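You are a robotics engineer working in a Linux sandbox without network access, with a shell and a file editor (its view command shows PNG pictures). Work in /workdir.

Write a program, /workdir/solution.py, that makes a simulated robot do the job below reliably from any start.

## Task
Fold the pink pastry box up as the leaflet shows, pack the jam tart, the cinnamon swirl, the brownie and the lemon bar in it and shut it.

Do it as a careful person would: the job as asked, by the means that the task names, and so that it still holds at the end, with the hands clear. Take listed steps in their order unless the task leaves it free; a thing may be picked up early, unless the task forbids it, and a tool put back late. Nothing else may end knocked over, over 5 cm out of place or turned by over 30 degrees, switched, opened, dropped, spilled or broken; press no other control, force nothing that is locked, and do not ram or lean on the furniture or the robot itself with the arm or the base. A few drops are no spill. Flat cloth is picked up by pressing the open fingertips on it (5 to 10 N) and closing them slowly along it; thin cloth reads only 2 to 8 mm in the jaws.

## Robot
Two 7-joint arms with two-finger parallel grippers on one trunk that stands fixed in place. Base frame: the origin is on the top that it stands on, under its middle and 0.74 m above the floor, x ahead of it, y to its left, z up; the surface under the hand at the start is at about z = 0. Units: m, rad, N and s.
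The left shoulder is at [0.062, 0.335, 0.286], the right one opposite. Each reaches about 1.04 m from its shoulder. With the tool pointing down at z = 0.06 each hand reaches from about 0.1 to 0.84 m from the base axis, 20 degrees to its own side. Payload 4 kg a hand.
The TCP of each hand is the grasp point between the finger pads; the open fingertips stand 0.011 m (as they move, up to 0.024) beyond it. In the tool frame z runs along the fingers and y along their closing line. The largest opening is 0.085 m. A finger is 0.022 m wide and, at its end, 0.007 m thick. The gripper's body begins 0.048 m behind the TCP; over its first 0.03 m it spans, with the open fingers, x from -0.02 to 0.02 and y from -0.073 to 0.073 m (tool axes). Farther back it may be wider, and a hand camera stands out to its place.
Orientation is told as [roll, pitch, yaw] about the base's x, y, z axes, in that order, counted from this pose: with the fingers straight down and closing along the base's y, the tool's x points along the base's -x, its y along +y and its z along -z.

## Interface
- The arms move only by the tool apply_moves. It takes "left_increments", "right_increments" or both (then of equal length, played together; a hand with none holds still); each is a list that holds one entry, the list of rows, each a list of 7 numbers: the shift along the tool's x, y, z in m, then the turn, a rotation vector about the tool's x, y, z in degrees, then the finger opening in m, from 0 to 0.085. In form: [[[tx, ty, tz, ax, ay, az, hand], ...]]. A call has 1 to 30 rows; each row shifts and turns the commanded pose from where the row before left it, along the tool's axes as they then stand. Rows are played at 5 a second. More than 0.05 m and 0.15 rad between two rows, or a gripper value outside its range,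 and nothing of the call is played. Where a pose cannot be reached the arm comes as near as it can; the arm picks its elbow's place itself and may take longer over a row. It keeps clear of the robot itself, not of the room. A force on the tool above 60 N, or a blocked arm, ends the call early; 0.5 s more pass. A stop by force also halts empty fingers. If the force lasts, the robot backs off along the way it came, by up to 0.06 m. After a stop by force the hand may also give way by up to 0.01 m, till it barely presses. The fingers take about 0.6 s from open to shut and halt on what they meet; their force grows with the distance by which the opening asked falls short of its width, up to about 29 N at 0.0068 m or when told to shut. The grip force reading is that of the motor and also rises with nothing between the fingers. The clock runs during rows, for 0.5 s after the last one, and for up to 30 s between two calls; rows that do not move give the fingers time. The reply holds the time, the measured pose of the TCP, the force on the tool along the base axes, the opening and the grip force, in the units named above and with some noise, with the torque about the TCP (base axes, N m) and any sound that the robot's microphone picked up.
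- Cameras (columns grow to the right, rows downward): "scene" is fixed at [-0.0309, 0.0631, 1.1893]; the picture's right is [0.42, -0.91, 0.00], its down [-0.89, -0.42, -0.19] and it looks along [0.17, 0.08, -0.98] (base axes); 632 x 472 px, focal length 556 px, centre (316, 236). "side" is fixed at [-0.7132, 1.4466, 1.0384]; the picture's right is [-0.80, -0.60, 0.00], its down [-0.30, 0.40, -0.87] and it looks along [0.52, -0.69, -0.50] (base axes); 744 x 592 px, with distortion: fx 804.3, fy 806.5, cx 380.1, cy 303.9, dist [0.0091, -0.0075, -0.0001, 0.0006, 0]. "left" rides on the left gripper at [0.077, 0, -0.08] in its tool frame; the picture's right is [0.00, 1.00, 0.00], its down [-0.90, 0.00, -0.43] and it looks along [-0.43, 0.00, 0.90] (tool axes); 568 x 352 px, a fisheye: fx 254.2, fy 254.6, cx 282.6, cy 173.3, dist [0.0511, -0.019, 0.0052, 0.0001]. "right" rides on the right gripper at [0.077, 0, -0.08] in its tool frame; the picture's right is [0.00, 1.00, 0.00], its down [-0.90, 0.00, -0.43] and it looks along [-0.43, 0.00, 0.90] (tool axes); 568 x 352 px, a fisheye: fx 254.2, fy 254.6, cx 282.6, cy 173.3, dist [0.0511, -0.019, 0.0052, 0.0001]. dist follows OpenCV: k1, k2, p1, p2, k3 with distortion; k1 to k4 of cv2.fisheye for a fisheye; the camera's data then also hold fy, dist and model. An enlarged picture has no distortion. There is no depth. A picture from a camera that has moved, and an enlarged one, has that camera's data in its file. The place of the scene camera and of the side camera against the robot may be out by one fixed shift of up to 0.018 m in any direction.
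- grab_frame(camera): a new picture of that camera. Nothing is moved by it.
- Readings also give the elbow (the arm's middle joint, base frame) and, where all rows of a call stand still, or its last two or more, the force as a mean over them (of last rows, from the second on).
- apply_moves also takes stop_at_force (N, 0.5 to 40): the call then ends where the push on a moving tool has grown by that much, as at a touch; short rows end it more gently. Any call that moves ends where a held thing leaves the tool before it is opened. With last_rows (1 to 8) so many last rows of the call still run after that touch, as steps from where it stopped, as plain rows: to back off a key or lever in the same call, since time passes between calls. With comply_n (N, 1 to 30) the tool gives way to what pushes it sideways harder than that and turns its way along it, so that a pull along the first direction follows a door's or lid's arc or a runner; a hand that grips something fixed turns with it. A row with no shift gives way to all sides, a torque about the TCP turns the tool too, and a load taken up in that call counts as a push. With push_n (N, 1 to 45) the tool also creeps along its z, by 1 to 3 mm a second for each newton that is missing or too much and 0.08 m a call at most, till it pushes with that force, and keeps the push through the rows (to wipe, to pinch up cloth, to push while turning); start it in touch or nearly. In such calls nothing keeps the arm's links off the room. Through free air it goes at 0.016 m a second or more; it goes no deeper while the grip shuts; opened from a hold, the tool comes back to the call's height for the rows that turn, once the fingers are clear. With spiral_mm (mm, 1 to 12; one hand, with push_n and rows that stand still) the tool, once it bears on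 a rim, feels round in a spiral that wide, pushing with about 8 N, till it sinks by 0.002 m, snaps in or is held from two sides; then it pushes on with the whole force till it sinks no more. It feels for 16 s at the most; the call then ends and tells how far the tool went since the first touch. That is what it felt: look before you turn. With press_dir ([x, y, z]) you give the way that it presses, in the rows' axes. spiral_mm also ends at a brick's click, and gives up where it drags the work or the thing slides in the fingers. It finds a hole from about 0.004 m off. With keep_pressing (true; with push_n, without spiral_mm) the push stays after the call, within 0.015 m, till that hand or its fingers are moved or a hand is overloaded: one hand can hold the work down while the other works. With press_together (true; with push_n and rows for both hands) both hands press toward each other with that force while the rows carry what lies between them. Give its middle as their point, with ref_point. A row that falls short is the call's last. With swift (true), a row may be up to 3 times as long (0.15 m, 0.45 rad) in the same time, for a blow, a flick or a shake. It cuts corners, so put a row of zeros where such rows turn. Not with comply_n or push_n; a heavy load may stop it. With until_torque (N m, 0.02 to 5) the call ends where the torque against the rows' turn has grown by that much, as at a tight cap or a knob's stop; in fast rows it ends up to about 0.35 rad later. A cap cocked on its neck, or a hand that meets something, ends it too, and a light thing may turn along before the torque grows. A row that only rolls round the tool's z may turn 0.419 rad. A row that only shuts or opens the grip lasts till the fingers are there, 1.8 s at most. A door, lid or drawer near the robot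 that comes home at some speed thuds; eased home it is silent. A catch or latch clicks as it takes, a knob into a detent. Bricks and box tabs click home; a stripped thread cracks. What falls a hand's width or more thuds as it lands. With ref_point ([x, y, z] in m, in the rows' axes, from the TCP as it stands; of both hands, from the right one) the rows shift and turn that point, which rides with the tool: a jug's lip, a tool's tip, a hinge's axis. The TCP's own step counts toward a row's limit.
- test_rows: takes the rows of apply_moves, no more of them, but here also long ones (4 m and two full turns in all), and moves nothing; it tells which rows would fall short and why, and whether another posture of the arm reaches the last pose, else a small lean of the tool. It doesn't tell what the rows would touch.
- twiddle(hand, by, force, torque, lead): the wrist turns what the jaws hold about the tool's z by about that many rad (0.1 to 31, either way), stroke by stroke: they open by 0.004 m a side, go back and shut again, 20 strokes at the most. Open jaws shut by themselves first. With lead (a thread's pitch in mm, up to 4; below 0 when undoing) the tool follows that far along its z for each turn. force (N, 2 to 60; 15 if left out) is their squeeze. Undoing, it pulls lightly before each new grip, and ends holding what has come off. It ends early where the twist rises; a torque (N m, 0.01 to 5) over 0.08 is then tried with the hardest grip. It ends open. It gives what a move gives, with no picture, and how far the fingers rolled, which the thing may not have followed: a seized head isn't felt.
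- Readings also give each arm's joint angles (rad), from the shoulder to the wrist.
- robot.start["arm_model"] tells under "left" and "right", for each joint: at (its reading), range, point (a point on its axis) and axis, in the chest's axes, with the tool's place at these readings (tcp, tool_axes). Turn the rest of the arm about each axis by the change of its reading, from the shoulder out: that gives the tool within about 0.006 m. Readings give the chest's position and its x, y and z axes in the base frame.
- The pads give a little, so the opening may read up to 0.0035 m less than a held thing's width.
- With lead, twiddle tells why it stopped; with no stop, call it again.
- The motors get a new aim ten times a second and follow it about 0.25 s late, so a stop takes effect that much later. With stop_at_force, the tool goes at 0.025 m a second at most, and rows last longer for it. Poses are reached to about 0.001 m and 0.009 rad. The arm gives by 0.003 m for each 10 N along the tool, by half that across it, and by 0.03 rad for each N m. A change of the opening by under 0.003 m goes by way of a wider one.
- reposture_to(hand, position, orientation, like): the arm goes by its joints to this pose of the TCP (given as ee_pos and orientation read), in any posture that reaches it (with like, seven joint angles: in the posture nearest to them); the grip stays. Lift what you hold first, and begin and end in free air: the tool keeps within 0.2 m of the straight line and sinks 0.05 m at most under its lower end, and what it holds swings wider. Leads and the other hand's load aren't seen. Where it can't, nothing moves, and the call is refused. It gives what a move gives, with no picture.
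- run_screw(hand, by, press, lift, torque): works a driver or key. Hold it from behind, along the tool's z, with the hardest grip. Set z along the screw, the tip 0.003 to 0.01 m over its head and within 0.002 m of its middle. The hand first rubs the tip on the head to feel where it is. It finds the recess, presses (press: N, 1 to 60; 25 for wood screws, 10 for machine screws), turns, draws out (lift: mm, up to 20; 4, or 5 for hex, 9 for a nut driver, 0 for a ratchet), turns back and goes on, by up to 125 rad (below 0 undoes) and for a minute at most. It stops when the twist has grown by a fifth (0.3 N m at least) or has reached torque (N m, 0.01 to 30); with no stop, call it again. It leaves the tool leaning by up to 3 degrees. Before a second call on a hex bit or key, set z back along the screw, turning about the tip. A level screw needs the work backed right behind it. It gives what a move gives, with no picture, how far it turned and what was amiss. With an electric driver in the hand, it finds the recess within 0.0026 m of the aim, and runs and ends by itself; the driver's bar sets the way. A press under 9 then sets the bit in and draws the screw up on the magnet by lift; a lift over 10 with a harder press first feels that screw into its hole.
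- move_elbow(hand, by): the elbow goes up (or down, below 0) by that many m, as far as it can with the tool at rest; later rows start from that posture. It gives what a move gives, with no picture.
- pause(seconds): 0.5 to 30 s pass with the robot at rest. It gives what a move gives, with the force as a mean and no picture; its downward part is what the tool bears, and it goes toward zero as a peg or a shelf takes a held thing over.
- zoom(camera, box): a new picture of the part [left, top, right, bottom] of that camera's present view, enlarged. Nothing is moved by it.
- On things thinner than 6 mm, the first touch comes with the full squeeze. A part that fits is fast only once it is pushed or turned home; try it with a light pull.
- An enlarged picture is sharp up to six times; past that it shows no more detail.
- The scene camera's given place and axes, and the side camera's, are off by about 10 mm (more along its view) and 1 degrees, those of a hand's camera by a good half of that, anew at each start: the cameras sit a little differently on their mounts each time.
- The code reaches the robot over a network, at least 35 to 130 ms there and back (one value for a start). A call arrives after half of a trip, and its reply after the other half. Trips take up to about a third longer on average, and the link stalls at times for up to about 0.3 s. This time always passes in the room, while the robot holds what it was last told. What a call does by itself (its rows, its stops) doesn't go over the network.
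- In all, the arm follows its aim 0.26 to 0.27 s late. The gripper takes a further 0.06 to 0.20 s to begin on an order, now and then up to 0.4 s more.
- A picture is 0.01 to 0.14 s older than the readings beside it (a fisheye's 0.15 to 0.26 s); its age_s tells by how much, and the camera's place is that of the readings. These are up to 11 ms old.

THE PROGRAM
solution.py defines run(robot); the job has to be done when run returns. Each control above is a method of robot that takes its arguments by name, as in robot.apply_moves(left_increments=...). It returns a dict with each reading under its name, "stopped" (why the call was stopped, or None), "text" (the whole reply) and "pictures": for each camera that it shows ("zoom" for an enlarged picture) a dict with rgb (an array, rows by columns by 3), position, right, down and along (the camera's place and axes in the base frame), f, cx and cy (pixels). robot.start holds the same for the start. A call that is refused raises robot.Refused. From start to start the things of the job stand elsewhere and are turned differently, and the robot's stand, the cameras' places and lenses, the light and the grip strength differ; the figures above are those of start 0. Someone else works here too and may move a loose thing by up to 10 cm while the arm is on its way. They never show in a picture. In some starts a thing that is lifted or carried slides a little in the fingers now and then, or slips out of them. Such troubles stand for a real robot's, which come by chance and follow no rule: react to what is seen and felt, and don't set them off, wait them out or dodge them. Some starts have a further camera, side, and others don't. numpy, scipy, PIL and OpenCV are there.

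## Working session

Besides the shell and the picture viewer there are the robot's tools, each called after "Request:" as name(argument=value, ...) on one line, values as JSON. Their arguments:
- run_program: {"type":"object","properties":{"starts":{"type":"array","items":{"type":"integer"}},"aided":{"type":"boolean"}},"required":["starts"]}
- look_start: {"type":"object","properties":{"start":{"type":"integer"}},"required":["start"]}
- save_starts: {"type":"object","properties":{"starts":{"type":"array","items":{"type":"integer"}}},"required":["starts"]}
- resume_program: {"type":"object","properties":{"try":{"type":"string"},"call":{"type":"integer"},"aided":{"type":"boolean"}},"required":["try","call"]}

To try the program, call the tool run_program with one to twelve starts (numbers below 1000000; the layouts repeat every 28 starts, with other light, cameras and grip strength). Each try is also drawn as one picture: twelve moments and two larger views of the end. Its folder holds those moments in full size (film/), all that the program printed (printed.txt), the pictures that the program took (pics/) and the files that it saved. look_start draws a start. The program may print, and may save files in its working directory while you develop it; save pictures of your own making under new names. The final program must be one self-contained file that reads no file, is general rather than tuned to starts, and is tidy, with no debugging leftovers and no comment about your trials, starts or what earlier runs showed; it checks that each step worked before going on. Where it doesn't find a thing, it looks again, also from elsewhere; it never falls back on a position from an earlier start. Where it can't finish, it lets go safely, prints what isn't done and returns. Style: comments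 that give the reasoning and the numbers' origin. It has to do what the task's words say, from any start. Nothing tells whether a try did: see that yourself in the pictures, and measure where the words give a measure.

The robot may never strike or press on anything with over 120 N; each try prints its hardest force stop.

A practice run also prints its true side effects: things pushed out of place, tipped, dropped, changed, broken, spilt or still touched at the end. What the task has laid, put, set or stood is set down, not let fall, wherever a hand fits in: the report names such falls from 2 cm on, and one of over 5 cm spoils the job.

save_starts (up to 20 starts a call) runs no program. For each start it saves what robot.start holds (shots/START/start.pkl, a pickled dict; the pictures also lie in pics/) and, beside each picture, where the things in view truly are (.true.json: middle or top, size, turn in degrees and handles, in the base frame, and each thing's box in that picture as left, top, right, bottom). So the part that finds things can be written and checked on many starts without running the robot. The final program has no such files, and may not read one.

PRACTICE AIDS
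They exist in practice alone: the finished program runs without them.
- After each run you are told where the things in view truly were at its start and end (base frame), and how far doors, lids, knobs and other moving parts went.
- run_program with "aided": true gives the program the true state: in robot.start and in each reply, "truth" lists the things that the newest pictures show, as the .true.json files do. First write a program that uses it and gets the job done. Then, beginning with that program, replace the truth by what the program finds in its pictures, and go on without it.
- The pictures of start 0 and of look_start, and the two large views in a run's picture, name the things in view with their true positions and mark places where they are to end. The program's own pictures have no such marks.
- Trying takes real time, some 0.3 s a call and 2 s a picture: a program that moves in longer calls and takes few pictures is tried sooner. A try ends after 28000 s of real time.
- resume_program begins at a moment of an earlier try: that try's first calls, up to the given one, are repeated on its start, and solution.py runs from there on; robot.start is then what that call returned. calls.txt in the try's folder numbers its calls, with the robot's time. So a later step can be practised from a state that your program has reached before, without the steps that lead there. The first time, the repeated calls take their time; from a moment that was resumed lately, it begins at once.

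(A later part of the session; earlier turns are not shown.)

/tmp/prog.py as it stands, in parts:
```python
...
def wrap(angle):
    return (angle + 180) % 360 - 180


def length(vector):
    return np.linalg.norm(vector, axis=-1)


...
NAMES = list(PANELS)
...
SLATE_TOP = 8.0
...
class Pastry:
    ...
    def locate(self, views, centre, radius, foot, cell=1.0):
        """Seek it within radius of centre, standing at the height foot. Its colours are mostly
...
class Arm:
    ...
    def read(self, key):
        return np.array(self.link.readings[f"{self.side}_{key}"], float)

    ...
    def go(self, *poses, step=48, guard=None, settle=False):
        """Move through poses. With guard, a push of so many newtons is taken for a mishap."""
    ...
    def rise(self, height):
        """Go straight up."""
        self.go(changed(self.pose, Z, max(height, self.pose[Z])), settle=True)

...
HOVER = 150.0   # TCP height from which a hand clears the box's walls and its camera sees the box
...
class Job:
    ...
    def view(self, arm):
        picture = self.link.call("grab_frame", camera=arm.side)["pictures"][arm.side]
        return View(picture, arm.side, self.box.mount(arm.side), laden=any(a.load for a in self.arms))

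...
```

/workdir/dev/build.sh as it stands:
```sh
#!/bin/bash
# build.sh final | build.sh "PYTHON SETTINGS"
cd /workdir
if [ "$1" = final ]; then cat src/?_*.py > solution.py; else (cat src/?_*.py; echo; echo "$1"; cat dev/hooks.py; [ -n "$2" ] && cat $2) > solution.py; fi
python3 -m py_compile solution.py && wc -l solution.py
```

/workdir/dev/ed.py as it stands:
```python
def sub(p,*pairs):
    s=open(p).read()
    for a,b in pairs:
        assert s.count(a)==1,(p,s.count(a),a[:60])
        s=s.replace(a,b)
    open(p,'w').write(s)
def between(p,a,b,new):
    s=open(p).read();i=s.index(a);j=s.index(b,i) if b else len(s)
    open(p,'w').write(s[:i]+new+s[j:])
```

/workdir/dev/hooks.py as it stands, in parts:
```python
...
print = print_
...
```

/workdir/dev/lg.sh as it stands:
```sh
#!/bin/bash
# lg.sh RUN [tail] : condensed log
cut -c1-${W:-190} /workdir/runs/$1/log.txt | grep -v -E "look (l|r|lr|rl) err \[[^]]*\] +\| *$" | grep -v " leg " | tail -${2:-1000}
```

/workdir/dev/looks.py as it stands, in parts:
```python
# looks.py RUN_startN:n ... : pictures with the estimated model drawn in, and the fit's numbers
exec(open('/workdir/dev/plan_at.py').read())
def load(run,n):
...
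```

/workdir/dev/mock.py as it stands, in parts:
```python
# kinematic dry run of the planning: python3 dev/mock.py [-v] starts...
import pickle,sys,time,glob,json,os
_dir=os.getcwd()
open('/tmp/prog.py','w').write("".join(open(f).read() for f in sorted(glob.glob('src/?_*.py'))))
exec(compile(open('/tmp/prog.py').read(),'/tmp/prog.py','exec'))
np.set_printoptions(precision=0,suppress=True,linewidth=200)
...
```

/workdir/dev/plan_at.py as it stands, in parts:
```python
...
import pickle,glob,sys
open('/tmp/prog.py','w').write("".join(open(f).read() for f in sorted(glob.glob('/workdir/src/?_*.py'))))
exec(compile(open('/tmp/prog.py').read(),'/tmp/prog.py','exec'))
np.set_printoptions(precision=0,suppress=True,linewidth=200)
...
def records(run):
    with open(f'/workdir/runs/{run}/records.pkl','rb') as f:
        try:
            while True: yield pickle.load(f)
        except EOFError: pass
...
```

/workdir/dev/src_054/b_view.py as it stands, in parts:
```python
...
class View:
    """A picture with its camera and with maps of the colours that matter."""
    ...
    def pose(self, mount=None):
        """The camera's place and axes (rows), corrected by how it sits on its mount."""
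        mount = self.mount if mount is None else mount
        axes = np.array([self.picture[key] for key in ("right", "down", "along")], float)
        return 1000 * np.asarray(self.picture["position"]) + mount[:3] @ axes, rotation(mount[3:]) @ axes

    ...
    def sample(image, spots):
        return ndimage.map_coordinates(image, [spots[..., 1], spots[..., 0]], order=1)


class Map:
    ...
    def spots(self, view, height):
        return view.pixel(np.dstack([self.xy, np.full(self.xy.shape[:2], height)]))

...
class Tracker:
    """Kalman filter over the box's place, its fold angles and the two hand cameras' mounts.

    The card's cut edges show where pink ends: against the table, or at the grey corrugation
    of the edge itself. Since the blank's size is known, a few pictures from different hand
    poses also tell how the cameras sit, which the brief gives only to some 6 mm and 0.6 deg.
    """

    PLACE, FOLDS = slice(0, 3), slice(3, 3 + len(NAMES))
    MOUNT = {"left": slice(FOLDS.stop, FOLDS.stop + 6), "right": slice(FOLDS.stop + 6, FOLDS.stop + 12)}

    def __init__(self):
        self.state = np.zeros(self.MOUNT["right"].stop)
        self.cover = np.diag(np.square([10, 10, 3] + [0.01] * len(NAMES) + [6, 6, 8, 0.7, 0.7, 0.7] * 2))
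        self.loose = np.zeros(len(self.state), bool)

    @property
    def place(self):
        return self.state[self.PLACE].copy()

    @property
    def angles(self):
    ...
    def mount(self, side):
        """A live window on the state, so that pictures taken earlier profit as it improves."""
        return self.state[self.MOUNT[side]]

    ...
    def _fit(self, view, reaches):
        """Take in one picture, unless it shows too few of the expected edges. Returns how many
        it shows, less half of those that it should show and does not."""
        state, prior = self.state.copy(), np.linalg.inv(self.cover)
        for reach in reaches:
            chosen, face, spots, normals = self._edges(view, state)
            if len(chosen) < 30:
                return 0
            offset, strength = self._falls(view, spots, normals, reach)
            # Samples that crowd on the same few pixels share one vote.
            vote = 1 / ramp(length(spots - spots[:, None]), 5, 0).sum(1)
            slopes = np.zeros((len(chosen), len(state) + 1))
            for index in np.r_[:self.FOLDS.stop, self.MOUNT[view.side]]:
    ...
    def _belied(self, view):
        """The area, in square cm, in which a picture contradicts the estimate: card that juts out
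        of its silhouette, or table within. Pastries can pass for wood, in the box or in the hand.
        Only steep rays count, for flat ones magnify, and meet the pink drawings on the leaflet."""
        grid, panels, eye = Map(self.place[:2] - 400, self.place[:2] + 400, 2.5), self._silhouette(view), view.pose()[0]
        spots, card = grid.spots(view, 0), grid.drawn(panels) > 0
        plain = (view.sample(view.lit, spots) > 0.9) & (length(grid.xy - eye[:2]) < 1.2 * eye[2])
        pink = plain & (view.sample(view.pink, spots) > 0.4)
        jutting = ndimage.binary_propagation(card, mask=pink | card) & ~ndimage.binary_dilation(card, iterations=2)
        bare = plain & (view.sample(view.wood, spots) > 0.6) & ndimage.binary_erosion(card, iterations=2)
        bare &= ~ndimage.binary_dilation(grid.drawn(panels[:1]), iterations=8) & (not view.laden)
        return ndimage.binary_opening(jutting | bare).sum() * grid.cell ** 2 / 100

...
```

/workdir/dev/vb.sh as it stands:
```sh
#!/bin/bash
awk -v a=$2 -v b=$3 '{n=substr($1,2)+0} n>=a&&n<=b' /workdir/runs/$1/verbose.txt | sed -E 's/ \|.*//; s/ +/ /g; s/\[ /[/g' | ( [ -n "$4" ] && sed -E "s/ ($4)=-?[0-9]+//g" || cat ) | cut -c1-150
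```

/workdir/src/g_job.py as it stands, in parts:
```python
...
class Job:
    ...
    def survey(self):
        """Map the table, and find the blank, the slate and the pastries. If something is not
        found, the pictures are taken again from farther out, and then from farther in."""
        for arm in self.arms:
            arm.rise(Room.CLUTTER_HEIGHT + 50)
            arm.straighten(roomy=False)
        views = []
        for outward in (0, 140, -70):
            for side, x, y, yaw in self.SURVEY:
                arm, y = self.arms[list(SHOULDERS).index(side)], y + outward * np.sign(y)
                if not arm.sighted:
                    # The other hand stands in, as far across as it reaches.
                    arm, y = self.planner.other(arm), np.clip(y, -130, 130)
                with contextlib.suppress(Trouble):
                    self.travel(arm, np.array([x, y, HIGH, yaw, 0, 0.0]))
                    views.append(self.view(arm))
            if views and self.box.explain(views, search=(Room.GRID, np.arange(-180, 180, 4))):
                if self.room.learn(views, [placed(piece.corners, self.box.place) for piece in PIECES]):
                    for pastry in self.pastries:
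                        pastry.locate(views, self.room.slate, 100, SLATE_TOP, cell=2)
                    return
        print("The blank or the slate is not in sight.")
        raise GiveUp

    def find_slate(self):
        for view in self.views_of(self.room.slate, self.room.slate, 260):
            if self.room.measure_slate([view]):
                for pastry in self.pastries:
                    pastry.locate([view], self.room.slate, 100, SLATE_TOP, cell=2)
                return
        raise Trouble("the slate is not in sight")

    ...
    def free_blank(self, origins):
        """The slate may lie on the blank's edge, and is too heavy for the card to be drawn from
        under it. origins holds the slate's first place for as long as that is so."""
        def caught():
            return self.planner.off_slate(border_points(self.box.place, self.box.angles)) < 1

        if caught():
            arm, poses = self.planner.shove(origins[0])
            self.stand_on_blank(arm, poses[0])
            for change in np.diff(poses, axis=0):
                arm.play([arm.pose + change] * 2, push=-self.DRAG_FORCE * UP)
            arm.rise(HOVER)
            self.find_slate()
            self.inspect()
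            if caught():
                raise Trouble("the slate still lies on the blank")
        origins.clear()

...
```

```bash
cd /workdir; cat > /tmp/e.py <<'E'
exec(open('dev/ed.py').read())
sub('src/b_view.py',
("""        state, prior = self.state.copy(), np.linalg.inv(self.cover)
""","""        state, prior = self.state.copy(), np.linalg.inv(self.cover + np.diag(self.DRIFT ** 2))
"""),
("""FOLDS.stop + 12)}
""","""FOLDS.stop + 12)}
    # From one posture to the next the arms' readings err by a mm or two, which no number of
    # earlier pictures can average out. So the estimate is let drift by this much for each one.
    DRIFT = np.array([1.2, 1.2, 0.4] + [0] * len(NAMES) + [0.3, 0.3, 0.3, 0.08, 0.08, 0.08] * 2)
"""),
("""        of its silhouette, or table within. Pastries can pass for wood, in the box or in the hand.
""","""        of its silhouette, or table within. Pastries can pass for either, in the box or in the hand.
"""),
("""        pink = plain & (view.sample(view.pink, spots) > 0.4)
""","""        plain &= spots[..., 1] < (165 if view.laden else np.inf)   # a held one shows below that row
        pink = plain & (view.sample(view.pink, spots) > 0.4)
"""),
("iterations=8) & (not view.laden)","iterations=8)"))
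E
python3 /tmp/e.py; cat > dev/replay.py <<'E'
# replay.py RUNPREFIX : single-guess looks again, with several drifts
__name__='x'
exec(open('/workdir/dev/looks.py').read())
import os
np.set_printoptions(precision=2)
D0=Tracker.DRIFT.copy()
res={k:[] for k in (0,0.6,1,1.7)}
for run in sorted(sum([glob.glob(f'/workdir/runs/{a}*') for a in sys.argv[1:]],[])):
    run=os.path.basename(run)
    R=[r for r in records(run) if r['caller'][-1]=='look' or r['caller'][-2]=='look']
    for rec in R:
        if rec['truth'] is None: continue
        p=dict(rec['picture']);p['rgb']=cv2.imdecode(p['rgb'],1);v=View(p,rec['side'],None,rec['laden'])
        for k in res:
            Tracker.DRIFT=D0*k
            b=Tracker();b.state[:]=rec['state'];b.cover=rec['cover'];b.loose=rec['loose'];v.mount=b.mount(v.side)
            e=b._fit(v,(7,4,2.5,2));d=b.place-rec['truth'][0]
            res[k].append((e,length(d[:2]),abs(wrap(d[2]))))
            if k==1:
                bel=b._belied(v) if v.pose()[0][2]>170 else 0
                if (e<=0 and rec['pose'][2]>100) or bel>8: print(run,rec['n'],round(e),round(bel),rec['pose'][2].round(),d,flush=True)
for k,r in res.items():
    r=np.array(r);ok=r[:,0]>0
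    print(k,len(r),'rejected',(~ok).sum(),'score',np.percentile(r[ok,0],[5,50]),'err',np.percentile(r[ok,1],[50,90,99,100]),'yaw',np.percentile(r[ok,2],[50,90,100]))
E
(timeout 570 python3 dev/replay.py 054_start3 > /tmp/r1.txt 2>&1 & timeout 570 python3 dev/replay.py 054_start4 054_start5 > /tmp/r2.txt 2>&1; wait; cat /tmp/r1.txt /tmp/r2.txt)
```

```text
Traceback (most recent call last):
  File "/workdir/dev/replay.py", line 3, in <module>
    exec(open('/workdir/dev/looks.py').read())
    ~~~~^^^^^^^^^^^^^^^^^^^^^^^^^^^^^^^^^^^^^^
  File "<string>", line 2, in <module>
  File "<string>", line 5, in <module>
NameError: name 'np' is not defined
054_start42 415 0 0 149.0 [-0.77  0.99  0.34]
0 226 rejected 5 score [22.56 67.14] err [1.11 2.33 3.34 3.69] yaw [0.35 0.61 1.  ]
0.6 226 rejected 1 score [21.15 70.65] err [1.14 2.31 3.45 4.09] yaw [0.34 0.63 0.97]
1 226 rejected 1 score [21.88 72.58] err [1.18 2.32 3.4  4.12] yaw [0.32 0.62 0.92]
1.7 226 rejected 1 score [24.56 73.27] err [1.2  2.37 3.42 4.14] yaw [0.33 0.61 0.92]
```

```bash
cd /workdir; dev/lg.sh 054_start37 | grep -E -B4 -A1 "MOVED pastry box leaf|left wing stands|not where" | cut -c1-200; dev/lg.sh 054_start55 | grep -E -B3 -A6 "TXT left hand out" | cut -c1-260; dev/lg.sh 054_start34 | head -14 | cut -c1-170
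```

```text
[275 #120] choose right front ear r [  0. -12.] hold [-21.5  53.5 225.   12. ] [223.6 167.1 -68.2] -> stay (0.6s)
[329 #142]   INSPECT r err [ 0.3  1.7 -0.1] | Rs=86 Ls=85 Rfe=86 Rbe=-6 | 
[329 #142] choose left front ear r [180. -12.] hold [ 45.  50. 180.   0.] [224.7 167.3 -68.1] -> [354.7 107.3  41.9] (53.1s)
[387 #153] choose left front ear r [180. -12.] hold [ 45.  50. 180.   0.] [356.8 107.7  41.8] -> stay (0.3s)
[391 #154]    MOVED pastry box leaflet [345. 589. 133.] -> [338. 597. 133.] -82.0 0
[440 #174]   INSPECT r err [ 0.5  0.3 -0.1] | Rs=86 Ls=86 Rfe=85 Lfe=84 Rbe=-6 | 
--
[903 #384] == fold the lid's wings real 1291
[903 #384] choose left wing l [360.   0.] hold [ 42. 185.  90.  12.] [400.3 -70.4   1.3] -> stay (0.4s)
[976 #415]   INSPECT r err [-0.4  0.7 -0.4] | Rbe=85 Lbe=83 B=13 Fl=41 | Lw+36
[980 #417]   INSPECT rr err [0. 0. 0.] | Rbe=85 Lbe=83 B=13 Fl=41 | 
[980 #417] PRINT While trying to fold the lid's wings: the left wing stands at only 2 degrees.
[990 #422]   INSPECT r err [ 0.2  0.5 -0.3] | Rbe=85 Lbe=83 B=13 Fl=41 | Lw+13
--
[1377 #589]   locate cinnamon swirl True err [ 0.4 -0.5  0. ] true [ 361. -140.  122.] 0.009 0
[1402 #605]   locate cinnamon swirl True err [ 1.9 -1.1  0. ] true [ 287.   94. -178.] 0.011 0
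[1402 #605] choose take [ 222.  -154.    37.5    0.     0.    51. ] l [43.  0.] hold None [284.9  52.7 -39.1] -> stay (0.0s)
[1405 #607]   locate jam tart True err [ 2. -3.  0.] true [ 213. -177.   81.] 0.017 0
[1405 #607] PRINT While trying to pack the pastries: the jam tart is not where it was.
[1415 #612]   INSPECT l err [ 0.6 -0.1 -0.2] | Rbe=84 Lbe=82 B=14 Fl=68 | 
[274 #112] choose left front ear l [180. -12.] hold [ 25.  50. 270.   0.] [ 328.7  -29.6 -151.2] -> stay (0.3s)
[332 #133]   INSPECT l err [ 1.1 -1.1 -0.4] | Rs=84 Ls=85 Lfe=84 | 
[332 #133] choose right front ear l [  0. -12.] hold [-45.  50.   0.   0.] [ 328.5  -28.5 -151.4] -> stay (0.3s)
[348 #138]    TXT left hand out of reach, approached as far as the arm can: row 14 (row 14: the arm would meet the robot's body; short by 0.027 m and 0.087 rad)
[348 #138] PRINT While trying to fold in the front ears: the left arm fell short.
[366 #145] choose right front ear l [  0. -12.] hold [-25.  50. 270.   0.] [ 330.4  -28.7 -150.8] -> stay (0.2s)
[429 #166]   INSPECT l err [ 1.4  0.3 -0.1] | Rs=84 Ls=85 Rfe=87 Lfe=84 | 
[429 #166] == raise the front wall real 648
[429 #166] choose front wall l [270.   0.] hold [  0.  60. 270.  12.] [ 329.9  -28.9 -151.1] -> [ 369.9  -28.9 -171.1] (4.5s)
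[454 #177] choose front wall l [270.   0.] hold [  0.  60. 270.  12.] [ 366.8  -29.9 -171.2] -> stay (0.1s)
[29 #15]   look-search rlrrll err [ 0.8  0.8 -0.5]  | 
[29 #15]   locate brownie True err [ 2. -1.  0.] true [ 280. -311.  138.] 0.018 0
[29 #15]   locate lemon bar True err [0. 1. 4.] true [ 226. -249.   50.] 0.018 0
[29 #15]   locate cinnamon swirl True err [1. 1. 0.] true [ 297. -191.  170.] 0.019 0
[29 #15]   locate jam tart True err [ 0. -2.  0.] true [ 354. -252.  130.] 0.018 0
[29 #15] survey [214.7  -8.8 -92.5] slate [ 289.  -251.   130.5] [array([ 282., -312.,  138.]), array([ 226., -248.,   54.]), array([ 298., -190.,    0.]), array([ 354., 
[29 #15] == free the blank real 60
[65 #26]    TXT stopped in row 3 (left hand): the held thing left the tool; the commanded pose is now the measured one
[72 #29]   locate brownie True err [ 3. -1.  3.] true [ 281. -329.  135.] 0.017 0
[72 #29]   locate lemon bar True err [ 1. -1.  1.] true [ 229. -265.   47.] 0.017 0
[72 #29]   locate cinnamon swirl True err [ 2. -2.  0.] true [ 302. -210.  167.] 0.017 0
[72 #29]   locate jam tart True err [3. 0. 0.] true [ 357. -274.  128.] 0.017 0
[86 #32] PRINT While trying to free the blank: the slate still lies on the blank.
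[113 #49]   locate brownie True err [ 2.  0. -3.] true [ 280. -332.  135.] 0.017 0
```

```bash
cd /workdir; python3 - <<'E'
exec(open('dev/ed.py').read())
sub('dev/plan_at.py',("""open('/tmp/prog.py','w').write("".join(open(f).read() for f in sorted(glob.glob('/workdir/src/?_*.py'))))
exec(compile(open('/tmp/prog.py').read(),'/tmp/prog.py','exec'))""","""SRC="".join(open(f).read() for f in sorted(glob.glob('/workdir/src/?_*.py')))
exec(compile(SRC,'/workdir/solution.py','exec'))"""))
sub('dev/mock.py',("""open('/tmp/prog.py','w').write("".join(open(f).read() for f in sorted(glob.glob('src/?_*.py'))))
exec(compile(open('/tmp/prog.py').read(),'/tmp/prog.py','exec'))""","""exec(compile("".join(open(f).read() for f in sorted(glob.glob('src/?_*.py'))),'/workdir/solution.py','exec'))"""))
E
(timeout 570 python3 dev/replay.py 054_start3 > /tmp/r1.txt 2>&1 &) ; dev/vb.sh 054_start37 385 415 'Rbe|Lbe|Fl|T' ; echo; awk '{n=substr($1,2)+0} n>=140&&n<=155' runs/054_start37/verbose.txt | sed -E 's/\[[^|]*\|//' | cut -c1-120
```

```text
#385 909 travel l [-77.4 527.4 438.6] F [-0.1 0.8 0.9] g 40.1/0 
#386 911 park l [-77.5 527.3 439.2] F [0.3 -0.3 0.5] g 40.1/0 
#387 913 travel r [46.1 188.6 126.8] F [-0.2 0.3 -0.4] g 0.0/17 
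#388 915 fold r [46.4 189. 127.3] F [-0.3 0. -0.3] g 0.0/17 
#389 922 travel l [-125.4 271.1 190.3] F [0.2 0.4 -0.2] g 7.9/0 
#390 924 travel l [-138.4 202.2 124.7] F [0.6 -0. -0.4] g 0.0/17 
#393 926 sink r [45.2 189.1 71.4] F [0.1 0.9 -0.4] g 0.0/17 
#394 930 sink r [45.3 187.6 9.2] F [-0.2 0. 1. ] g 0.0/11 b=10 B=13 
#395 931 pin r [45.5 187.8 3.6] F [-3.9 -5.9 16.1] g 0.0/11 b=13 B=13 
#399 934 sink l [-138.2 198.4 72. ] F [0.2 -0.6 0.5] g 0.0/17 
#400 937 sink l [-138.3 199.8 3.1] F [-0.2 -0.1 0.8] g 0.0/16 
#401 938 touch_dow l [-138.5 199.8 -0.2] F [-0.3 0. 0.2] g 0.0/17 STOP
#402 940 lift_edge l [-138.1 196.7 0.4] F [-0.4 0.1 0.8] g 0.0/17 STOP
#403 941 perform l [-136.5 196.8 0. ] F [-3.9 -0.2 -0.1] g 0.0/11 
#404 943 lift_edge l [-135.5 196.6 10.8] F [-5. 0.6 -1.3] g 0.0/12 b=13 B=13 Lw=13 
#405 946 lift_edge l [-116.3 194.5 21.3] F [-0.6 0.3 0.1] g 0.0/17 b=13 B=13 
#406 948 lift_edge l [-94.1 195.7 21.5] F [0.9 -0. 0.9] g 0.0/17 
#407 950 move l [-143.9 193.8 38.7] F [-0.4 -0.1 0.7] g 0.0/17 
#408 951 move l [-145. 195.6 3.7] F [-1. 0.6 1.5] g 0.0/17 
#409 956 move l [-62.5 196.4 18.5] F [-0. -0.4 -0.3] g 0.0/18 
#410 965 fold l [-62.7 196.3 18.9] F [0.3 0.2 -0.4] g 0.0/17 
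#411 967 move l [-143.6 195.3 32. ] F [-0.2 -0.6 -0.3] g 0.0/18 
#412 969 rise l [-143.9 195.3 126.1] F [0.3 0.7 -0.3] g 0.0/17 
#413 970 rise r [40.6 188.2 117.2] F [0.6 1.3 0.6] g 0.0/17 B=13 
#414 976 travel r [-26.1 122. 155.8] F [-0.3 0.6 -0.7] g 0.0/17 

#140 327 rise l  [265 206 146] q [  3  18 -32 126   9  52 -18]
#141 329 travel r  [214  44 180] q [ 41  26 -37 105  18  55  15]
#143 362 travel l  [303 456 460] q [-31  -4  -3  83   0 102  -6]
#144 365 travel r  [254  92 150] q [ 56  32 -14  96   9  54 -51]
#146 367 sink r  [255  90  94] q [ 57  36 -12 100  10  45 -52]
#147 370 sink r  [255  92  48] q [ 58  41 -11 102  11  38 -53]
#148 371 carry r  [255  92  48] q [ 58  41 -11 102  11  38 -53]
#149 377 carry r  [158 193  48] q [ 63  50 -28  87  28  50 -13]
#150 384 carry r  [416 162  49] q [ 37  61 -39  67  38  64  55]
#151 385 carry r  [416 162  49] q [ 37  61 -39  67  38  64  55]
#152 387 rise r  [415 162 150] q [ 36  55 -43  61  35  76  57]
#154 391 travel r  [ 301 -455  461] q [-37  -5  -8  83  -1 102  79]
#155 394 travel l  [357 176 148] q [  3  20 -31 120  15  44 -85]
```

```bash
cd /workdir; python3 - <<'E'
exec(open('dev/ed.py').read())
sub('src/g_job.py',("""                for pastry in self.pastries:
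                    pastry.locate([view], self.room.slate, 100, SLATE_TOP, cell=2)
                return
        raise""","""                for pastry in self.pastries:
                    pastry.seen = pastry.locate([view], self.room.slate, 100, SLATE_TOP, cell=2)
                return
        raise"""))
E
sleep 200; cat /tmp/r1.txt; dev/vb.sh 054_start34 17 50 | cut -c1-90; grep -E "MOVED serv" runs/054_start34/log.txt
```

```text
0 242 rejected 8 score [22.68 66.91] err [1.2  2.28 3.19 3.87] yaw [0.28 0.58 0.9 ]
0.6 242 rejected 1 score [22.77 70.85] err [1.2  2.32 3.28 3.88] yaw [0.27 0.57 0.87]
1 242 rejected 1 score [24.53 72.59] err [1.2  2.27 3.36 4.08] yaw [0.25 0.58 0.87]
1.7 242 rejected 1 score [26.45 73.38] err [1.18 2.39 3.4  4.26] yaw [0.26 0.6  0.86]
#17 48 stand_on_ l [98.9 90.8 15.2] F [-1.1 0.4 -0.8] g 0.1/29 
#18 50 touch_dow l [99.6 91. 2. ] F [0.5 -1.1 0.9] g 0.1/26 STOP
#19 52 stand_on_ l [99.6 91.1 1.7] F [-3.6 -2.3 11.9] g 0.1/26 
#20 58 attempt l [101.6 91.5 2. ] F [-0.4 -2.1 10.6] g 11.9/0 
#21 59 attempt l [101.6 91.3 1.9] F [0.1 -1.6 12.3] g 24.5/0 
#22 60 attempt l [101.1 91.5 1.3] F [-2.2 -1. 10.3] g 35.2/0 
#23 61 attempt l [100.4 91.2 0.8] F [-2. -1.2 8. ] g 49.5/1 
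#24 62 attempt l [100.2 90.8 0.9] F [-3.3 -1.1 8.1] g 61.7/2 
#25 64 attempt l [100. 91.7 1. ] F [-3. -1.5 9.3] g 73.6/3 
#26 65 rise l [104.6 94.5 35.7] F [3.5 1.7 6.4] g 71.7/0 STOP
#27 67 rise l [96.5 89.8 129.5] F [-0.5 -0.6 0.3] g 71.7/0 
#28 72 travel r [316.7 72.9 236. ] F [-0.5 -0.6 -0.1] g 0.0/28 
#30 83 travel l [-50.2 97.7 163.7] F [0.8 -0.5 0.2] g 71.7/0 
#31 86 views_of l [-50.3 97.8 164.2] F [0.1 0. -0.7] g 71.7/0 
#33 87 rise r [316.8 73. 236.1] F [0.4 0.2 0.6] g 0.0/28 
#34 89 rise l [-50. 98.6 215.1] F [-0.4 -0.2 -0.3] g 71.7/0 
#35 92 travel l [-50.6 97. 163.4] F [0. -0.4 -0.6] g 71.7/0 
#37 97 travel l [138. 79.8 127.4] F [0.2 0.1 -0.8] g 0.0/29 
#38 99 stand_on_ l [136.3 79. 15.8] F [0.5 0.3 -0.4] g 0.0/29 
#39 102 touch_dow l [136.1 79.6 1.7] F [-0.7 -0.4 0.3] g 0.0/29 STOP
#40 103 stand_on_ l [136.3 79.6 1.3] F [-3.8 -2.8 12.6] g 0.0/29 
#41 104 attempt l [138. 79.7 1.7] F [-1.6 -1.2 12. ] g 3.3/0 
#42 105 attempt l [139.2 80. 2. ] F [-1.9 -1.9 12.1] g 8.4/0 
#43 106 attempt l [140.3 79.9 2.1] F [-4.4 -2.3 12.3] g 13.8/0 
#44 108 attempt l [141. 80. 1.9] F [-1.9 -1.6 10.3] g 18.1/0 
#45 108 attempt l [141.9 80. 1.9] F [-2.2 -2. 12.6] g 22.5/0 
#46 110 attempt l [143.9 80.3 2.2] F [-2. -1.1 12.2] g 27.0/0 
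#47 111 rise l [142.7 79.7 119.1] F [0.7 0.3 1.3] g 25.9/0 
#48 113 travel r [340.4 79.5 236.2] F [-0.8 -0.4 -0.3] g 0.0/29 
#50 124 travel l [4.7 117.8 155.9] F [0.4 0. 0.1] g 25.9/0 
```

```bash
cd /workdir; python3 - <<'E'
exec(open('dev/ed.py').read())
sub('src/g_job.py',("""            arm.rise(HOVER)
            self.find_slate()""","""            arm.go(arm.pose + (0, 0, 6, 0, 0, -8))
            arm.rise(HOVER)
            self.find_slate()"""))
E
dev/build.sh "TRIES=4"
```

```text
2360 solution.py
```

Request:
run_program(starts=[44,45,46,48,49,50,51,52,53,54], aided=true)

```text
start 44: the program ran to its end; ended at 1226 s after 534 calls; force stops 0; side effects: none; picture: runs/055_start44/film.png
truly, at the start (base frame, m): pink pastry box middle [0.19, -0.099, 0.001], turned -123.0 degrees; jam tart middle [0.226, -0.501, 0.017], turned -123.0 degrees; pink pastry box inside top [0.191, -0.1, 0.002], turned -123.0 degrees; cinnamon swirl middle [0.184, -0.574, 0.017], turned -83.0 degrees; brownie middle [0.304, -0.553, 0.017], turned -115.0 degrees; lemon bar middle [0.261, -0.624, 0.017], turned 157.0 degrees; pink pastry box left back ear middle [0.327, -0.061, 0.001], turned to 0.0 degrees (shut 90.0, open 0.0); pastry box leaflet middle [0.484, 0.184, 0.133], turned -83.0 degrees; pink pastry box left lid wing middle [0.401, -0.121, 0.001], turned to 0.0 degrees (shut 90.0, open 0.0); pink pastry box left side middle [0.249, -0.009, 0.001], turned to -0.0 degrees (shut 90.0, open 0.0); pink pastry box back wall middle [0.269, -0.151, 0.001], turned to -0.0 degrees (shut 90.0, open 0.0); serving slate middle [0.243, -0.562, 0.004], turned -123.0 degrees; pink pastry box lid middle [0.344, -0.201, 0.001], turned to 0.0 degrees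 (shut 90.0, open 0.0); pink pastry box left front ear middle [0.171, 0.042, 0.001], turned to -0.0 degrees (shut 90.0, open 0.0); pink pastry box lid flap middle [0.416, -0.249, 0.001], turned to 0.0 degrees (shut 90.0, open 0.0); pink pastry box front wall middle [0.111, -0.048, 0.001], turned to -0.0 degrees (shut 90.0, open 0.0)
truly, at the end (base frame, m): pink pastry box middle [0.272, -0.118, 0.001], turned -123.0 degrees; jam tart middle [0.277, -0.161, 0.011], turned 18.0 degrees; pink pastry box inside top [0.273, -0.118, 0.002], turned -123.0 degrees; cinnamon swirl middle [0.315, -0.115, 0.011], turned 134.0 degrees; brownie middle [0.286, -0.075, 0.011], turned 43.0 degrees; lemon bar middle [0.251, -0.122, 0.011], turned -137.0 degrees; pink pastry box lid middle [0.277, -0.121, 0.055], turned to 92.2 degrees (shut 90.0, open 0.0); pink pastry box wall top middle [0.218, -0.082, 0.055], turned to 88.8 degrees (shut 90.0, open 0.0); pink pastry box back wall middle [0.329, -0.155, 0.028], turned to 87.8 degrees (shut 90.0, open 0.0); pink pastry box left back ear middle [0.355, -0.109, 0.028], turned to 89.5 degrees (shut 90.0, open 0.0); pink pastry box right back ear middle [0.298, -0.197, 0.028], turned to 89.5 degrees (shut 90.0, open 0.0); pink pastry box left lid wing middle [0.317, -0.054, 0.034], turned to 89.4 degrees (shut 90.0, open 0.0); pink pastry box right lid wing middle [0.231, -0.184, 0.034], turned to 88.5 degrees (shut 90.0, open 0.0); pink pastry box lid flap middle [0.223, -0.086, 0.032], turned to 87.7 degrees (shut 90.0, open 0.0); pink pastry box left side middle [0.317, -0.05, 0.028], turned to 89.4 degrees (shut 90.0, open 0.0); pink pastry box right side middle [0.228, -0.186, 0.028], turned to 89.4 degrees (shut 90.0, open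 0.0)
truly, parts that move: pink pastry box left back ear turns from 90 (shut) to 0 (open) degrees: 0 at the start, -8.7 to 142.8 on the way, 89.5 at the end; pink pastry box left lid wing turns from 90 (shut) to 0 (open) degrees: 0 at the start, 0 to 151.6 on the way, 89.4 at the end; pink pastry box left side turns from 90 (shut) to 0 (open) degrees: -0 at the start, -0 to 142.1 on the way, 89.4 at the end; pink pastry box back wall turns from 90 (shut) to 0 (open) degrees: -0 at the start, -0.4 to 90.4 on the way, 87.8 at the end; pink pastry box lid turns from 90 (shut) to 0 (open) degrees: 0 at the start, -0.6 to 92.5 on the way, 92.2 at the end; pink pastry box left front ear turns from 90 (shut) to 0 (open) degrees: -0 at the start, -8.8 to 142.7 on the way, 89.6 at the end; pink pastry box lid flap turns from 90 (shut) to 0 (open) degrees: 0 at the start, -2.7 to 120 on the way, 87.7 at the end; pink pastry box front wall turns from 90 (shut) to 0 (open) degrees: -0 at the start, -0.1 to 90.5 on the way, 89.5 at the end

start 45: the program ran to its end; ended at 1325 s after 591 calls; force stops 0; side effects: none; picture: runs/055_start45/film.png
truly, at the start (base frame, m): pink pastry box middle [0.14, 0.027, 0.001], turned -99.0 degrees; jam tart middle [0.331, -0.201, 0.017], turned -135.0 degrees; pink pastry box inside top [0.141, 0.027, 0.002], turned -99.0 degrees; cinnamon swirl middle [0.274, -0.262, 0.017], turned -95.0 degrees; brownie middle [0.395, -0.269, 0.017], turned -127.0 degrees; lemon bar middle [0.337, -0.329, 0.017], turned 145.0 degrees; pink pastry box lid flap middle [0.407, -0.016, 0.001], turned to 0.0 degrees (shut 90.0, open 0.0); pink pastry box lid middle [0.322, -0.003, 0.001], turned to 0.0 degrees (shut 90.0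, open 0.0); pink pastry box right lid wing middle [0.31, -0.1, 0.001], turned to 0.0 degrees (shut 90.0, open 0.0); pink pastry box left lid wing middle [0.341, 0.094, 0.001], turned to 0.0 degrees (shut 90.0, open 0.0); serving slate middle [0.334, -0.264, 0.004], turned -135.0 degrees; pink pastry box back wall middle [0.233, 0.012, 0.001], turned to -0.0 degrees (shut 90.0, open 0.0); pink pastry box right back ear middle [0.215, -0.094, 0.001], turned to 0.0 degrees (shut 90.0, open 0.0); pink pastry box left back ear middle [0.249, 0.119, 0.001], turned to 0.0 degrees (shut 90.0, open 0.0)
truly, at the end (base frame, m): pink pastry box middle [0.21, -0.06, 0.001], turned -68.0 degrees; jam tart middle [0.252, -0.083, 0.011], turned 20.0 degrees; cinnamon swirl middle [0.233, -0.024, 0.011], turned -65.0 degrees; brownie middle [0.18, -0.027, 0.011], turned -83.0 degrees; lemon bar middle [0.203, -0.081, 0.011], turned -82.0 degrees; pink pastry box wall top middle [0.15, -0.084, 0.055], turned to 89.8 degrees (shut 90.0, open 0.0); pink pastry box lid flap middle [0.156, -0.082, 0.032], turned to 87.4 degrees (shut 90.0, open 0.0); pink pastry box front wall middle [0.148, -0.085, 0.028], turned to 89.5 degrees (shut 90.0, open 0.0); pink pastry box inner wall middle [0.153, -0.083, 0.028], turned to 89.4 degrees (shut 90.0, open 0.0); pink pastry box right front ear middle [0.17, -0.132, 0.028], turned to 89.6 degrees (shut 90.0, open 0.0); pink pastry box left front ear middle [0.131, -0.036, 0.028], turned to 89.6 degrees (shut 90.0, open 0.0); pink pastry box lid middle [0.216, -0.057, 0.055], turned to 92.5 degrees (shut 90.0, open 0.0); pink pastry box right lid wing middle [0.242, -0.13, 0.034], turned to 91.0 degrees (shut 90.0, open 0.0); pink pastry box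 right side middle [0.241, -0.135, 0.028], turned to 89.4 degrees (shut 90.0, open 0.0); pink pastry box left lid wing middle [0.183, 0.013, 0.034], turned to 89.2 degrees (shut 90.0, open 0.0); pink pastry box left side middle [0.179, 0.016, 0.028], turned to 89.4 degrees (shut 90.0, open 0.0)
truly, parts that move: pink pastry box lid flap turns from 90 (shut) to 0 (open) degrees: 0 at the start, -2.2 to 114.8 on the way, 87.4 at the end; pink pastry box lid turns from 90 (shut) to 0 (open) degrees: 0 at the start, -0.8 to 92.8 on the way, 92.5 at the end; pink pastry box right lid wing turns from 90 (shut) to 0 (open) degrees: 0 at the start, 0 to 153.9 on the way, 91 at the end; pink pastry box left lid wing turns from 90 (shut) to 0 (open) degrees: 0 at the start, 0 to 151.5 on the way, 89.2 at the end; pink pastry box back wall turns from 90 (shut) to 0 (open) degrees: -0 at the start, -0.5 to 90.5 on the way, 87.8 at the end; pink pastry box right back ear turns from 90 (shut) to 0 (open) degrees: 0 at the start, -20.8 to 140.2 on the way, 89.5 at the end; pink pastry box left back ear turns from 90 (shut) to 0 (open) degrees: 0 at the start, -17.2 to 140.6 on the way, 89.5 at the end; pink pastry box left side turns from 90 (shut) to 0 (open) degrees: -0 at the start, -0 to 145.4 on the way, 89.4 at the end

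start 46: the program ran to its end; ended at 1200 s after 547 calls; force stops 0; side effects: none; picture: runs/055_start46/film.png
truly, at the start (base frame, m): pink pastry box middle [0.267, 0.128, 0.001], turned -64.0 degrees; jam tart middle [0.178, -0.095, 0.017], turned -167.0 degrees; pink pastry box inside top [0.268, 0.128, 0.002], turned -64.0 degrees; cinnamon swirl middle [0.097, -0.118, 0.017], turned -127.0 degrees; brownie middle [0.197, -0.187, 0.017], turned -159.0 degrees; lemon bar middle [0.117, -0.207, 0.017], turned 113.0 degrees; pink pastry box right lid wing middle [0.479, 0.122, 0.001], turned to 0.0 degrees (shut 90.0, open 0.0); pink pastry box right back ear middle [0.399, 0.072, 0.001], turned to 0.0 degrees (shut 90.0, open 0.0); pink pastry box lid middle [0.433, 0.209, 0.001], turned to 0.0 degrees (shut 90.0, open 0.0); pink pastry box lid flap middle [0.511, 0.247, 0.001], turned to 0.0 degrees (shut 90.0, open 0.0); pink pastry box right side middle [0.315, 0.031, 0.001], turned to -0.0 degrees (shut 90.0, open 0.0); pink pastry box back wall middle [0.352, 0.169, 0.001], turned to -0.0 degrees (shut 90.0, open 0.0); serving slate middle [0.148, -0.151, 0.004], turned -167.0 degrees
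truly, at the end (base frame, m): pink pastry box middle [0.383, 0.042, 0.001], turned -173.0 degrees; jam tart middle [0.352, 0.01, 0.011], turned -176.0 degrees; pink pastry box inside top [0.383, 0.041, 0.002], turned -173.0 degrees; cinnamon swirl middle [0.411, 0.013, 0.011], turned -119.0 degrees; brownie middle [0.421, 0.061, 0.011], turned -8.0 degrees; lemon bar middle [0.365, 0.056, 0.011], turned -7.0 degrees; pink pastry box wall top middle [0.375, 0.107, 0.055], turned to 88.4 degrees (shut 90.0, open 0.0); pink pastry box lid flap middle [0.376, 0.101, 0.033], turned to 87.9 degrees (shut 90.0, open 0.0); pink pastry box front wall middle [0.375, 0.109, 0.028], turned to 89.5 degrees (shut 90.0, open 0.0); pink pastry box inner wall middle [0.376, 0.104, 0.029], turned to 90.9 degrees (shut 90.0, open 0.0); pink pastry box lid middle [0.384, 0.037, 0.055], turned to 91.9 degrees (shut 90.0, open 0.0); pink pastry box right front ear middle [0.324, 0.1, 0.028], turned to 89.6 degrees (shut 90.0, open 0.0); pink pastry box left front ear middle [0.427, 0.113, 0.028], turned to 89.6 degrees (shut 90.0, open 0.0); pink pastry box right lid wing middle [0.306, 0.031, 0.035], turned to 88.5 degrees (shut 90.0, open 0.0); pink pastry box right side middle [0.302, 0.033, 0.028], turned to 89.4 degrees (shut 90.0, open 0.0); pink pastry box left lid wing middle [0.461, 0.049, 0.035], turned to 88.2 degrees (shut 90.0, open 0.0)
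truly, parts that move: pink pastry box right lid wing turns from 90 (shut) to 0 (open) degrees: 0 at the start, 0 to 150.7 on the way, 88.5 at the end; pink pastry box right back ear turns from 90 (shut) to 0 (open) degrees: 0 at the start, -17.5 to 140.8 on the way, 89.5 at the end; pink pastry box lid turns from 90 (shut) to 0 (open) degrees: 0 at the start, -0.6 to 92.3 on the way, 91.9 at the end; pink pastry box lid flap turns from 90 (shut) to 0 (open) degrees: 0 at the start, -2 to 119.6 on the way, 87.9 at the end; pink pastry box right side turns from 90 (shut) to 0 (open) degrees: -0 at the start, -0 to 145.5 on the way, 89.4 at the end; pink pastry box back wall turns from 90 (shut) to 0 (open) degrees: -0 at the start, -0.3 to 90.5 on the way, 87.7 at the end; pink pastry box front wall turns from 90 (shut) to 0 (open) degrees: -0 at the start, -0.1 to 90.5 on the way, 89.5 at the end; pink pastry box wall top turns from 90 (shut) to 0 (open) degrees: -0 at the start, -0 to 100.4 on the way, 88.4 at the end

start 48: the program ran to its end; ended at 1153 s after 518 calls; force stops 0; side effects: none; picture: runs/055_start48/film.png
truly, at the start (base frame, m): pink pastry box middle [0.266, 0.205, 0.001], turned -134.0 degrees; jam tart middle [0.248, -0.104, 0.017], turned 140.0 degrees; pink pastry box inside top [0.267, 0.204, 0.002], turned -134.0 degrees; cinnamon swirl middle [0.181, -0.054, 0.017], turned -180.0 degrees; brownie middle [0.187, -0.175, 0.017], turned 148.0 degrees; lemon bar middle [0.122, -0.124, 0.017], turned 60.0 degrees; pink pastry box left lid wing middle [0.47, 0.146, 0.001], turned to 0.0 degrees (shut 90.0, open 0.0); pink pastry box left back ear middle [0.408, 0.218, 0.001], turned to 0.0 degrees (shut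 90.0, open 0.0); pink pastry box lid middle [0.4, 0.077, 0.001], turned to 0.0 degrees (shut 90.0, open 0.0); pink pastry box back wall middle [0.334, 0.14, 0.001], turned to -0.0 degrees (shut 90.0, open 0.0); pink pastry box left side middle [0.341, 0.283, 0.001], turned to -0.0 degrees (shut 90.0, open 0.0); pink pastry box lid flap middle [0.462, 0.017, 0.001], turned to 0.0 degrees (shut 90.0, open 0.0); pink pastry box right lid wing middle [0.334, 0.004, 0.001], turned to 0.0 degrees (shut 90.0, open 0.0); pink pastry box right back ear middle [0.259, 0.063, 0.001], turned to 0.0 degrees (shut 90.0, open 0.0); pink pastry box left front ear middle [0.273, 0.348, 0.001], turned to -0.0 degrees (shut 90.0, open 0.0); pink pastry box right side middle [0.192, 0.127, 0.001], turned to -0.0 degrees (shut 90.0, open 0.0)
truly, at the end (base frame, m): pink pastry box middle [0.39, 0.071, 0.001], turned -174.0 degrees; jam tart middle [0.358, 0.036, 0.011], turned -170.0 degrees; pink pastry box inside top [0.39, 0.07, 0.002], turned -174.0 degrees; cinnamon swirl middle [0.418, 0.039, 0.011], turned -74.0 degrees; brownie middle [0.432, 0.087, 0.011], turned 171.0 degrees; lemon bar middle [0.374, 0.084, 0.011], turned 171.0 degrees; pink pastry box wall top middle [0.383, 0.136, 0.055], turned to 89.4 degrees (shut 90.0, open 0.0); pink pastry box lid flap middle [0.383, 0.13, 0.032], turned to 87.7 degrees (shut 90.0, open 0.0); pink pastry box front wall middle [0.382, 0.138, 0.028], turned to 89.5 degrees (shut 90.0, open 0.0); pink pastry box inner wall middle [0.383, 0.133, 0.028], turned to 89.9 degrees (shut 90.0, open 0.0); pink pastry box left front ear middle [0.434, 0.142, 0.028], turned to 89.6 degrees (shut 90.0, open 0.0); pink pastry box lid middle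 [0.39, 0.066, 0.055], turned to 92.1 degrees (shut 90.0, open 0.0); pink pastry box right lid wing middle [0.312, 0.061, 0.035], turned to 88.1 degrees (shut 90.0, open 0.0); pink pastry box left lid wing middle [0.467, 0.078, 0.035], turned to 89.7 degrees (shut 90.0, open 0.0); pink pastry box right side middle [0.309, 0.062, 0.028], turned to 89.4 degrees (shut 90.0, open 0.0); pink pastry box left side middle [0.471, 0.08, 0.028], turned to 89.4 degrees (shut 90.0, open 0.0)
truly, parts that move: pink pastry box left lid wing turns from 90 (shut) to 0 (open) degrees: 0 at the start, 0 to 151.7 on the way, 89.7 at the end; pink pastry box left back ear turns from 90 (shut) to 0 (open) degrees: 0 at the start, -14.4 to 139.6 on the way, 89.5 at the end; pink pastry box lid turns from 90 (shut) to 0 (open) degrees: 0 at the start, -0.2 to 92.4 on the way, 92.1 at the end; pink pastry box back wall turns from 90 (shut) to 0 (open) degrees: -0 at the start, -0.2 to 90.5 on the way, 87.8 at the end; pink pastry box left side turns from 90 (shut) to 0 (open) degrees: -0 at the start, -0 to 144.9 on the way, 89.4 at the end; pink pastry box lid flap turns from 90 (shut) to 0 (open) degrees: 0 at the start, -2.6 to 119.6 on the way, 87.7 at the end; pink pastry box right lid wing turns from 90 (shut) to 0 (open) degrees: 0 at the start, 0 to 150.3 on the way, 88.1 at the end; pink pastry box right back ear turns from 90 (shut) to 0 (open) degrees: 0 at the start, -13.7 to 139.7 on the way, 89.5 at the end

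start 49: the program ran to its end; ended at 1333 s after 573 calls; force stops 0; side effects: none; picture: runs/055_start49/film.png
truly, at the start (base frame, m): pink pastry box middle [0.393, -0.261, 0.001], turned 87.0 degrees; jam tart middle [0.191, -0.505, 0.017], turned -149.0 degrees; pink pastry box inside top [0.392, -0.261, 0.002], turned 87.0 degrees; cinnamon swirl middle [0.12, -0.551, 0.017], turned -109.0 degrees; brownie middle [0.237, -0.587, 0.017], turned -141.0 degrees; lemon bar middle [0.166, -0.631, 0.017], turned 131.0 degrees; pink pastry box right side middle [0.4, -0.153, 0.001], turned to -0.0 degrees (shut 90.0, open 0.0); pink pastry box right back ear middle [0.306, -0.148, 0.001], turned to 0.0 degrees (shut 90.0, open 0.0); pink pastry box right front ear middle [0.493, -0.159, 0.001], turned to -0.0 degrees (shut 90.0, open 0.0); pink pastry box right lid wing middle [0.211, -0.152, 0.001], turned to 0.0 degrees (shut 90.0, open 0.0); pastry box leaflet middle [0.425, 0.236, 0.133], turned -73.0 degrees; pink pastry box back wall middle [0.299, -0.255, 0.001], turned to -0.0 degrees (shut 90.0, open 0.0); pink pastry box front wall middle [0.487, -0.266, 0.001], turned to -0.0 degrees (shut 90.0, open 0.0); pink pastry box lid middle [0.209, -0.25, 0.001], turned to 0.0 degrees (shut 90.0, open 0.0); pink pastry box wall top middle [0.517, -0.268, 0.001], turned to -0.0 degrees (shut 90.0, open 0.0); serving slate middle [0.179, -0.568, 0.004], turned -149.0 degrees
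truly, at the end (base frame, m): pink pastry box middle [0.194, -0.129, 0.001], turned -85.0 degrees; jam tart middle [0.225, -0.162, 0.011], turned -12.0 degrees; pink pastry box inside top [0.196, -0.129, 0.002], turned -85.0 degrees; cinnamon swirl middle [0.226, -0.1, 0.011], turned 166.0 degrees; brownie middle [0.177, -0.089, 0.011], turned -101.0 degrees; lemon bar middle [0.178, -0.146, 0.011], turned 80.0 degrees; pink pastry box wall top middle [0.13, -0.136, 0.055], turned to 89.7 degrees (shut 90.0, open 0.0); pink pastry box lid middle [0.198, -0.129, 0.052], turned to 93.0 degrees (shut 90.0, open 0.0); pink pastry box left lid wing middle [0.189, -0.052, 0.031], turned to 88.7 degrees (shut 90.0, open 0.0); pink pastry box inner wall middle [0.133, -0.135, 0.028], turned to 89.5 degrees (shut 90.0, open 0.0); pink pastry box left front ear middle [0.125, -0.084, 0.028], turned to 89.6 degrees (shut 90.0, open 0.0); pink pastry box front wall middle [0.127, -0.136, 0.028], turned to 89.5 degrees (shut 90.0, open 0.0); pink pastry box lid flap middle [0.135, -0.135, 0.026], turned to 87.2 degrees (shut 90.0, open 0.0); pink pastry box left side middle [0.187, -0.049, 0.028], turned to 89.5 degrees (shut 90.0, open 0.0); pink pastry box right front ear middle [0.135, -0.187, 0.028], turned to 89.6 degrees (shut 90.0, open 0.0); pink pastry box left back ear middle [0.254, -0.071, 0.028], turned to 89.6 degrees (shut 90.0, open 0.0)
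truly, parts that move: pink pastry box right side turns from 90 (shut) to 0 (open) degrees: -0 at the start, -0 to 143 on the way, 89.9 at the end; pink pastry box right back ear turns from 90 (shut) to 0 (open) degrees: 0 at the start, -10.6 to 148.5 on the way, 89.6 at the end; pink pastry box right front ear turns from 90 (shut) to 0 (open) degrees: -0 at the start, -10.7 to 144.8 on the way, 89.6 at the end; pink pastry box right lid wing turns from 90 (shut) to 0 (open) degrees: 0 at the start, 0 to 149.1 on the way, 88.2 at the end; pink pastry box back wall turns from 90 (shut) to 0 (open) degrees: -0 at the start, -0.4 to 90.5 on the way, 89.8 at the end; pink pastry box front wall turns from 90 (shut) to 0 (open) degrees: -0 at the start, -0.1 to 91.2 on the way, 89.5 at the end; pink pastry box lid turns from 90 (shut) to 0 (open) degrees: 0 at the start, -0.7 to 93 on the way, 93 at the end; pink pastry box wall top turns from 90 (shut) to 0 (open) degrees: -0 at the start, -0 to 102.6 on the way, 89.7 at the end

start 50: the program ran to its end; ended at 1376 s after 626 calls; force stops 0; side effects: none; picture: runs/055_start50/film.png
truly, at the start (base frame, m): pink pastry box middle [0.167, 0.165, 0.001], turned -108.0 degrees; jam tart middle [0.301, -0.153, 0.017], turned 142.0 degrees; pink pastry box inside top [0.169, 0.165, 0.002], turned -108.0 degrees; cinnamon swirl middle [0.232, -0.105, 0.017], turned -178.0 degrees; brownie middle [0.243, -0.227, 0.017], turned 150.0 degrees; lemon bar middle [0.176, -0.178, 0.017], turned 62.0 degrees; pink pastry box lid flap middle [0.426, 0.084, 0.001], turned to 0.0 degrees (shut 90.0, open 0.0); pink pastry box lid middle [0.344, 0.11, 0.001], turned to 0.0 degrees (shut 90.0, open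 0.0); pink pastry box right lid wing middle [0.317, 0.015, 0.001], turned to 0.0 degrees (shut 90.0, open 0.0); pink pastry box left lid wing middle [0.376, 0.202, 0.001], turned to 0.0 degrees (shut 90.0, open 0.0); pink pastry box back wall middle [0.257, 0.137, 0.001], turned to -0.0 degrees (shut 90.0, open 0.0); pink pastry box right back ear middle [0.224, 0.034, 0.001], turned to 0.0 degrees (shut 90.0, open 0.0); pink pastry box left back ear middle [0.289, 0.24, 0.001], turned to 0.0 degrees (shut 90.0, open 0.0); serving slate middle [0.239, -0.166, 0.004], turned 142.0 degrees; pink pastry box right side middle [0.135, 0.062, 0.001], turned to -0.0 degrees (shut 90.0, open 0.0); pink pastry box left side middle [0.2, 0.268, 0.001], turned to -0.0 degrees (shut 90.0, open 0.0)
truly, at the end (base frame, m): pink pastry box middle [0.192, 0.116, 0.001], turned -98.0 degrees; jam tart middle [0.217, 0.075, 0.011], turned -92.0 degrees; pink pastry box inside top [0.193, 0.116, 0.002], turned -98.0 degrees; cinnamon swirl middle [0.231, 0.135, 0.011], turned -175.0 degrees; brownie middle [0.185, 0.159, 0.011], turned 67.0 degrees; lemon bar middle [0.173, 0.104, 0.011], turned 67.0 degrees; pink pastry box wall top middle [0.127, 0.125, 0.055], turned to 87.7 degrees (shut 90.0, open 0.0); pink pastry box lid middle [0.196, 0.116, 0.052], turned to 93.3 degrees (shut 90.0, open 0.0); pink pastry box front wall middle [0.125, 0.125, 0.028], turned to 89.5 degrees (shut 90.0, open 0.0); pink pastry box inner wall middle [0.13, 0.125, 0.029], turned to 91.5 degrees (shut 90.0, open 0.0); pink pastry box lid flap middle [0.133, 0.124, 0.026], turned to 86.8 degrees (shut 90.0, open 0.0); pink pastry box right front ear middle [0.12, 0.074, 0.028], turned to 89.6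 degrees (shut 90.0, open 0.0); pink pastry box left front ear middle [0.134, 0.176, 0.028], turned to 89.6 degrees (shut 90.0, open 0.0); pink pastry box left lid wing middle [0.204, 0.193, 0.031], turned to 88.1 degrees (shut 90.0, open 0.0); pink pastry box back wall middle [0.258, 0.107, 0.028], turned to 89.4 degrees (shut 90.0, open 0.0); pink pastry box left back ear middle [0.263, 0.159, 0.028], turned to 89.6 degrees (shut 90.0, open 0.0)
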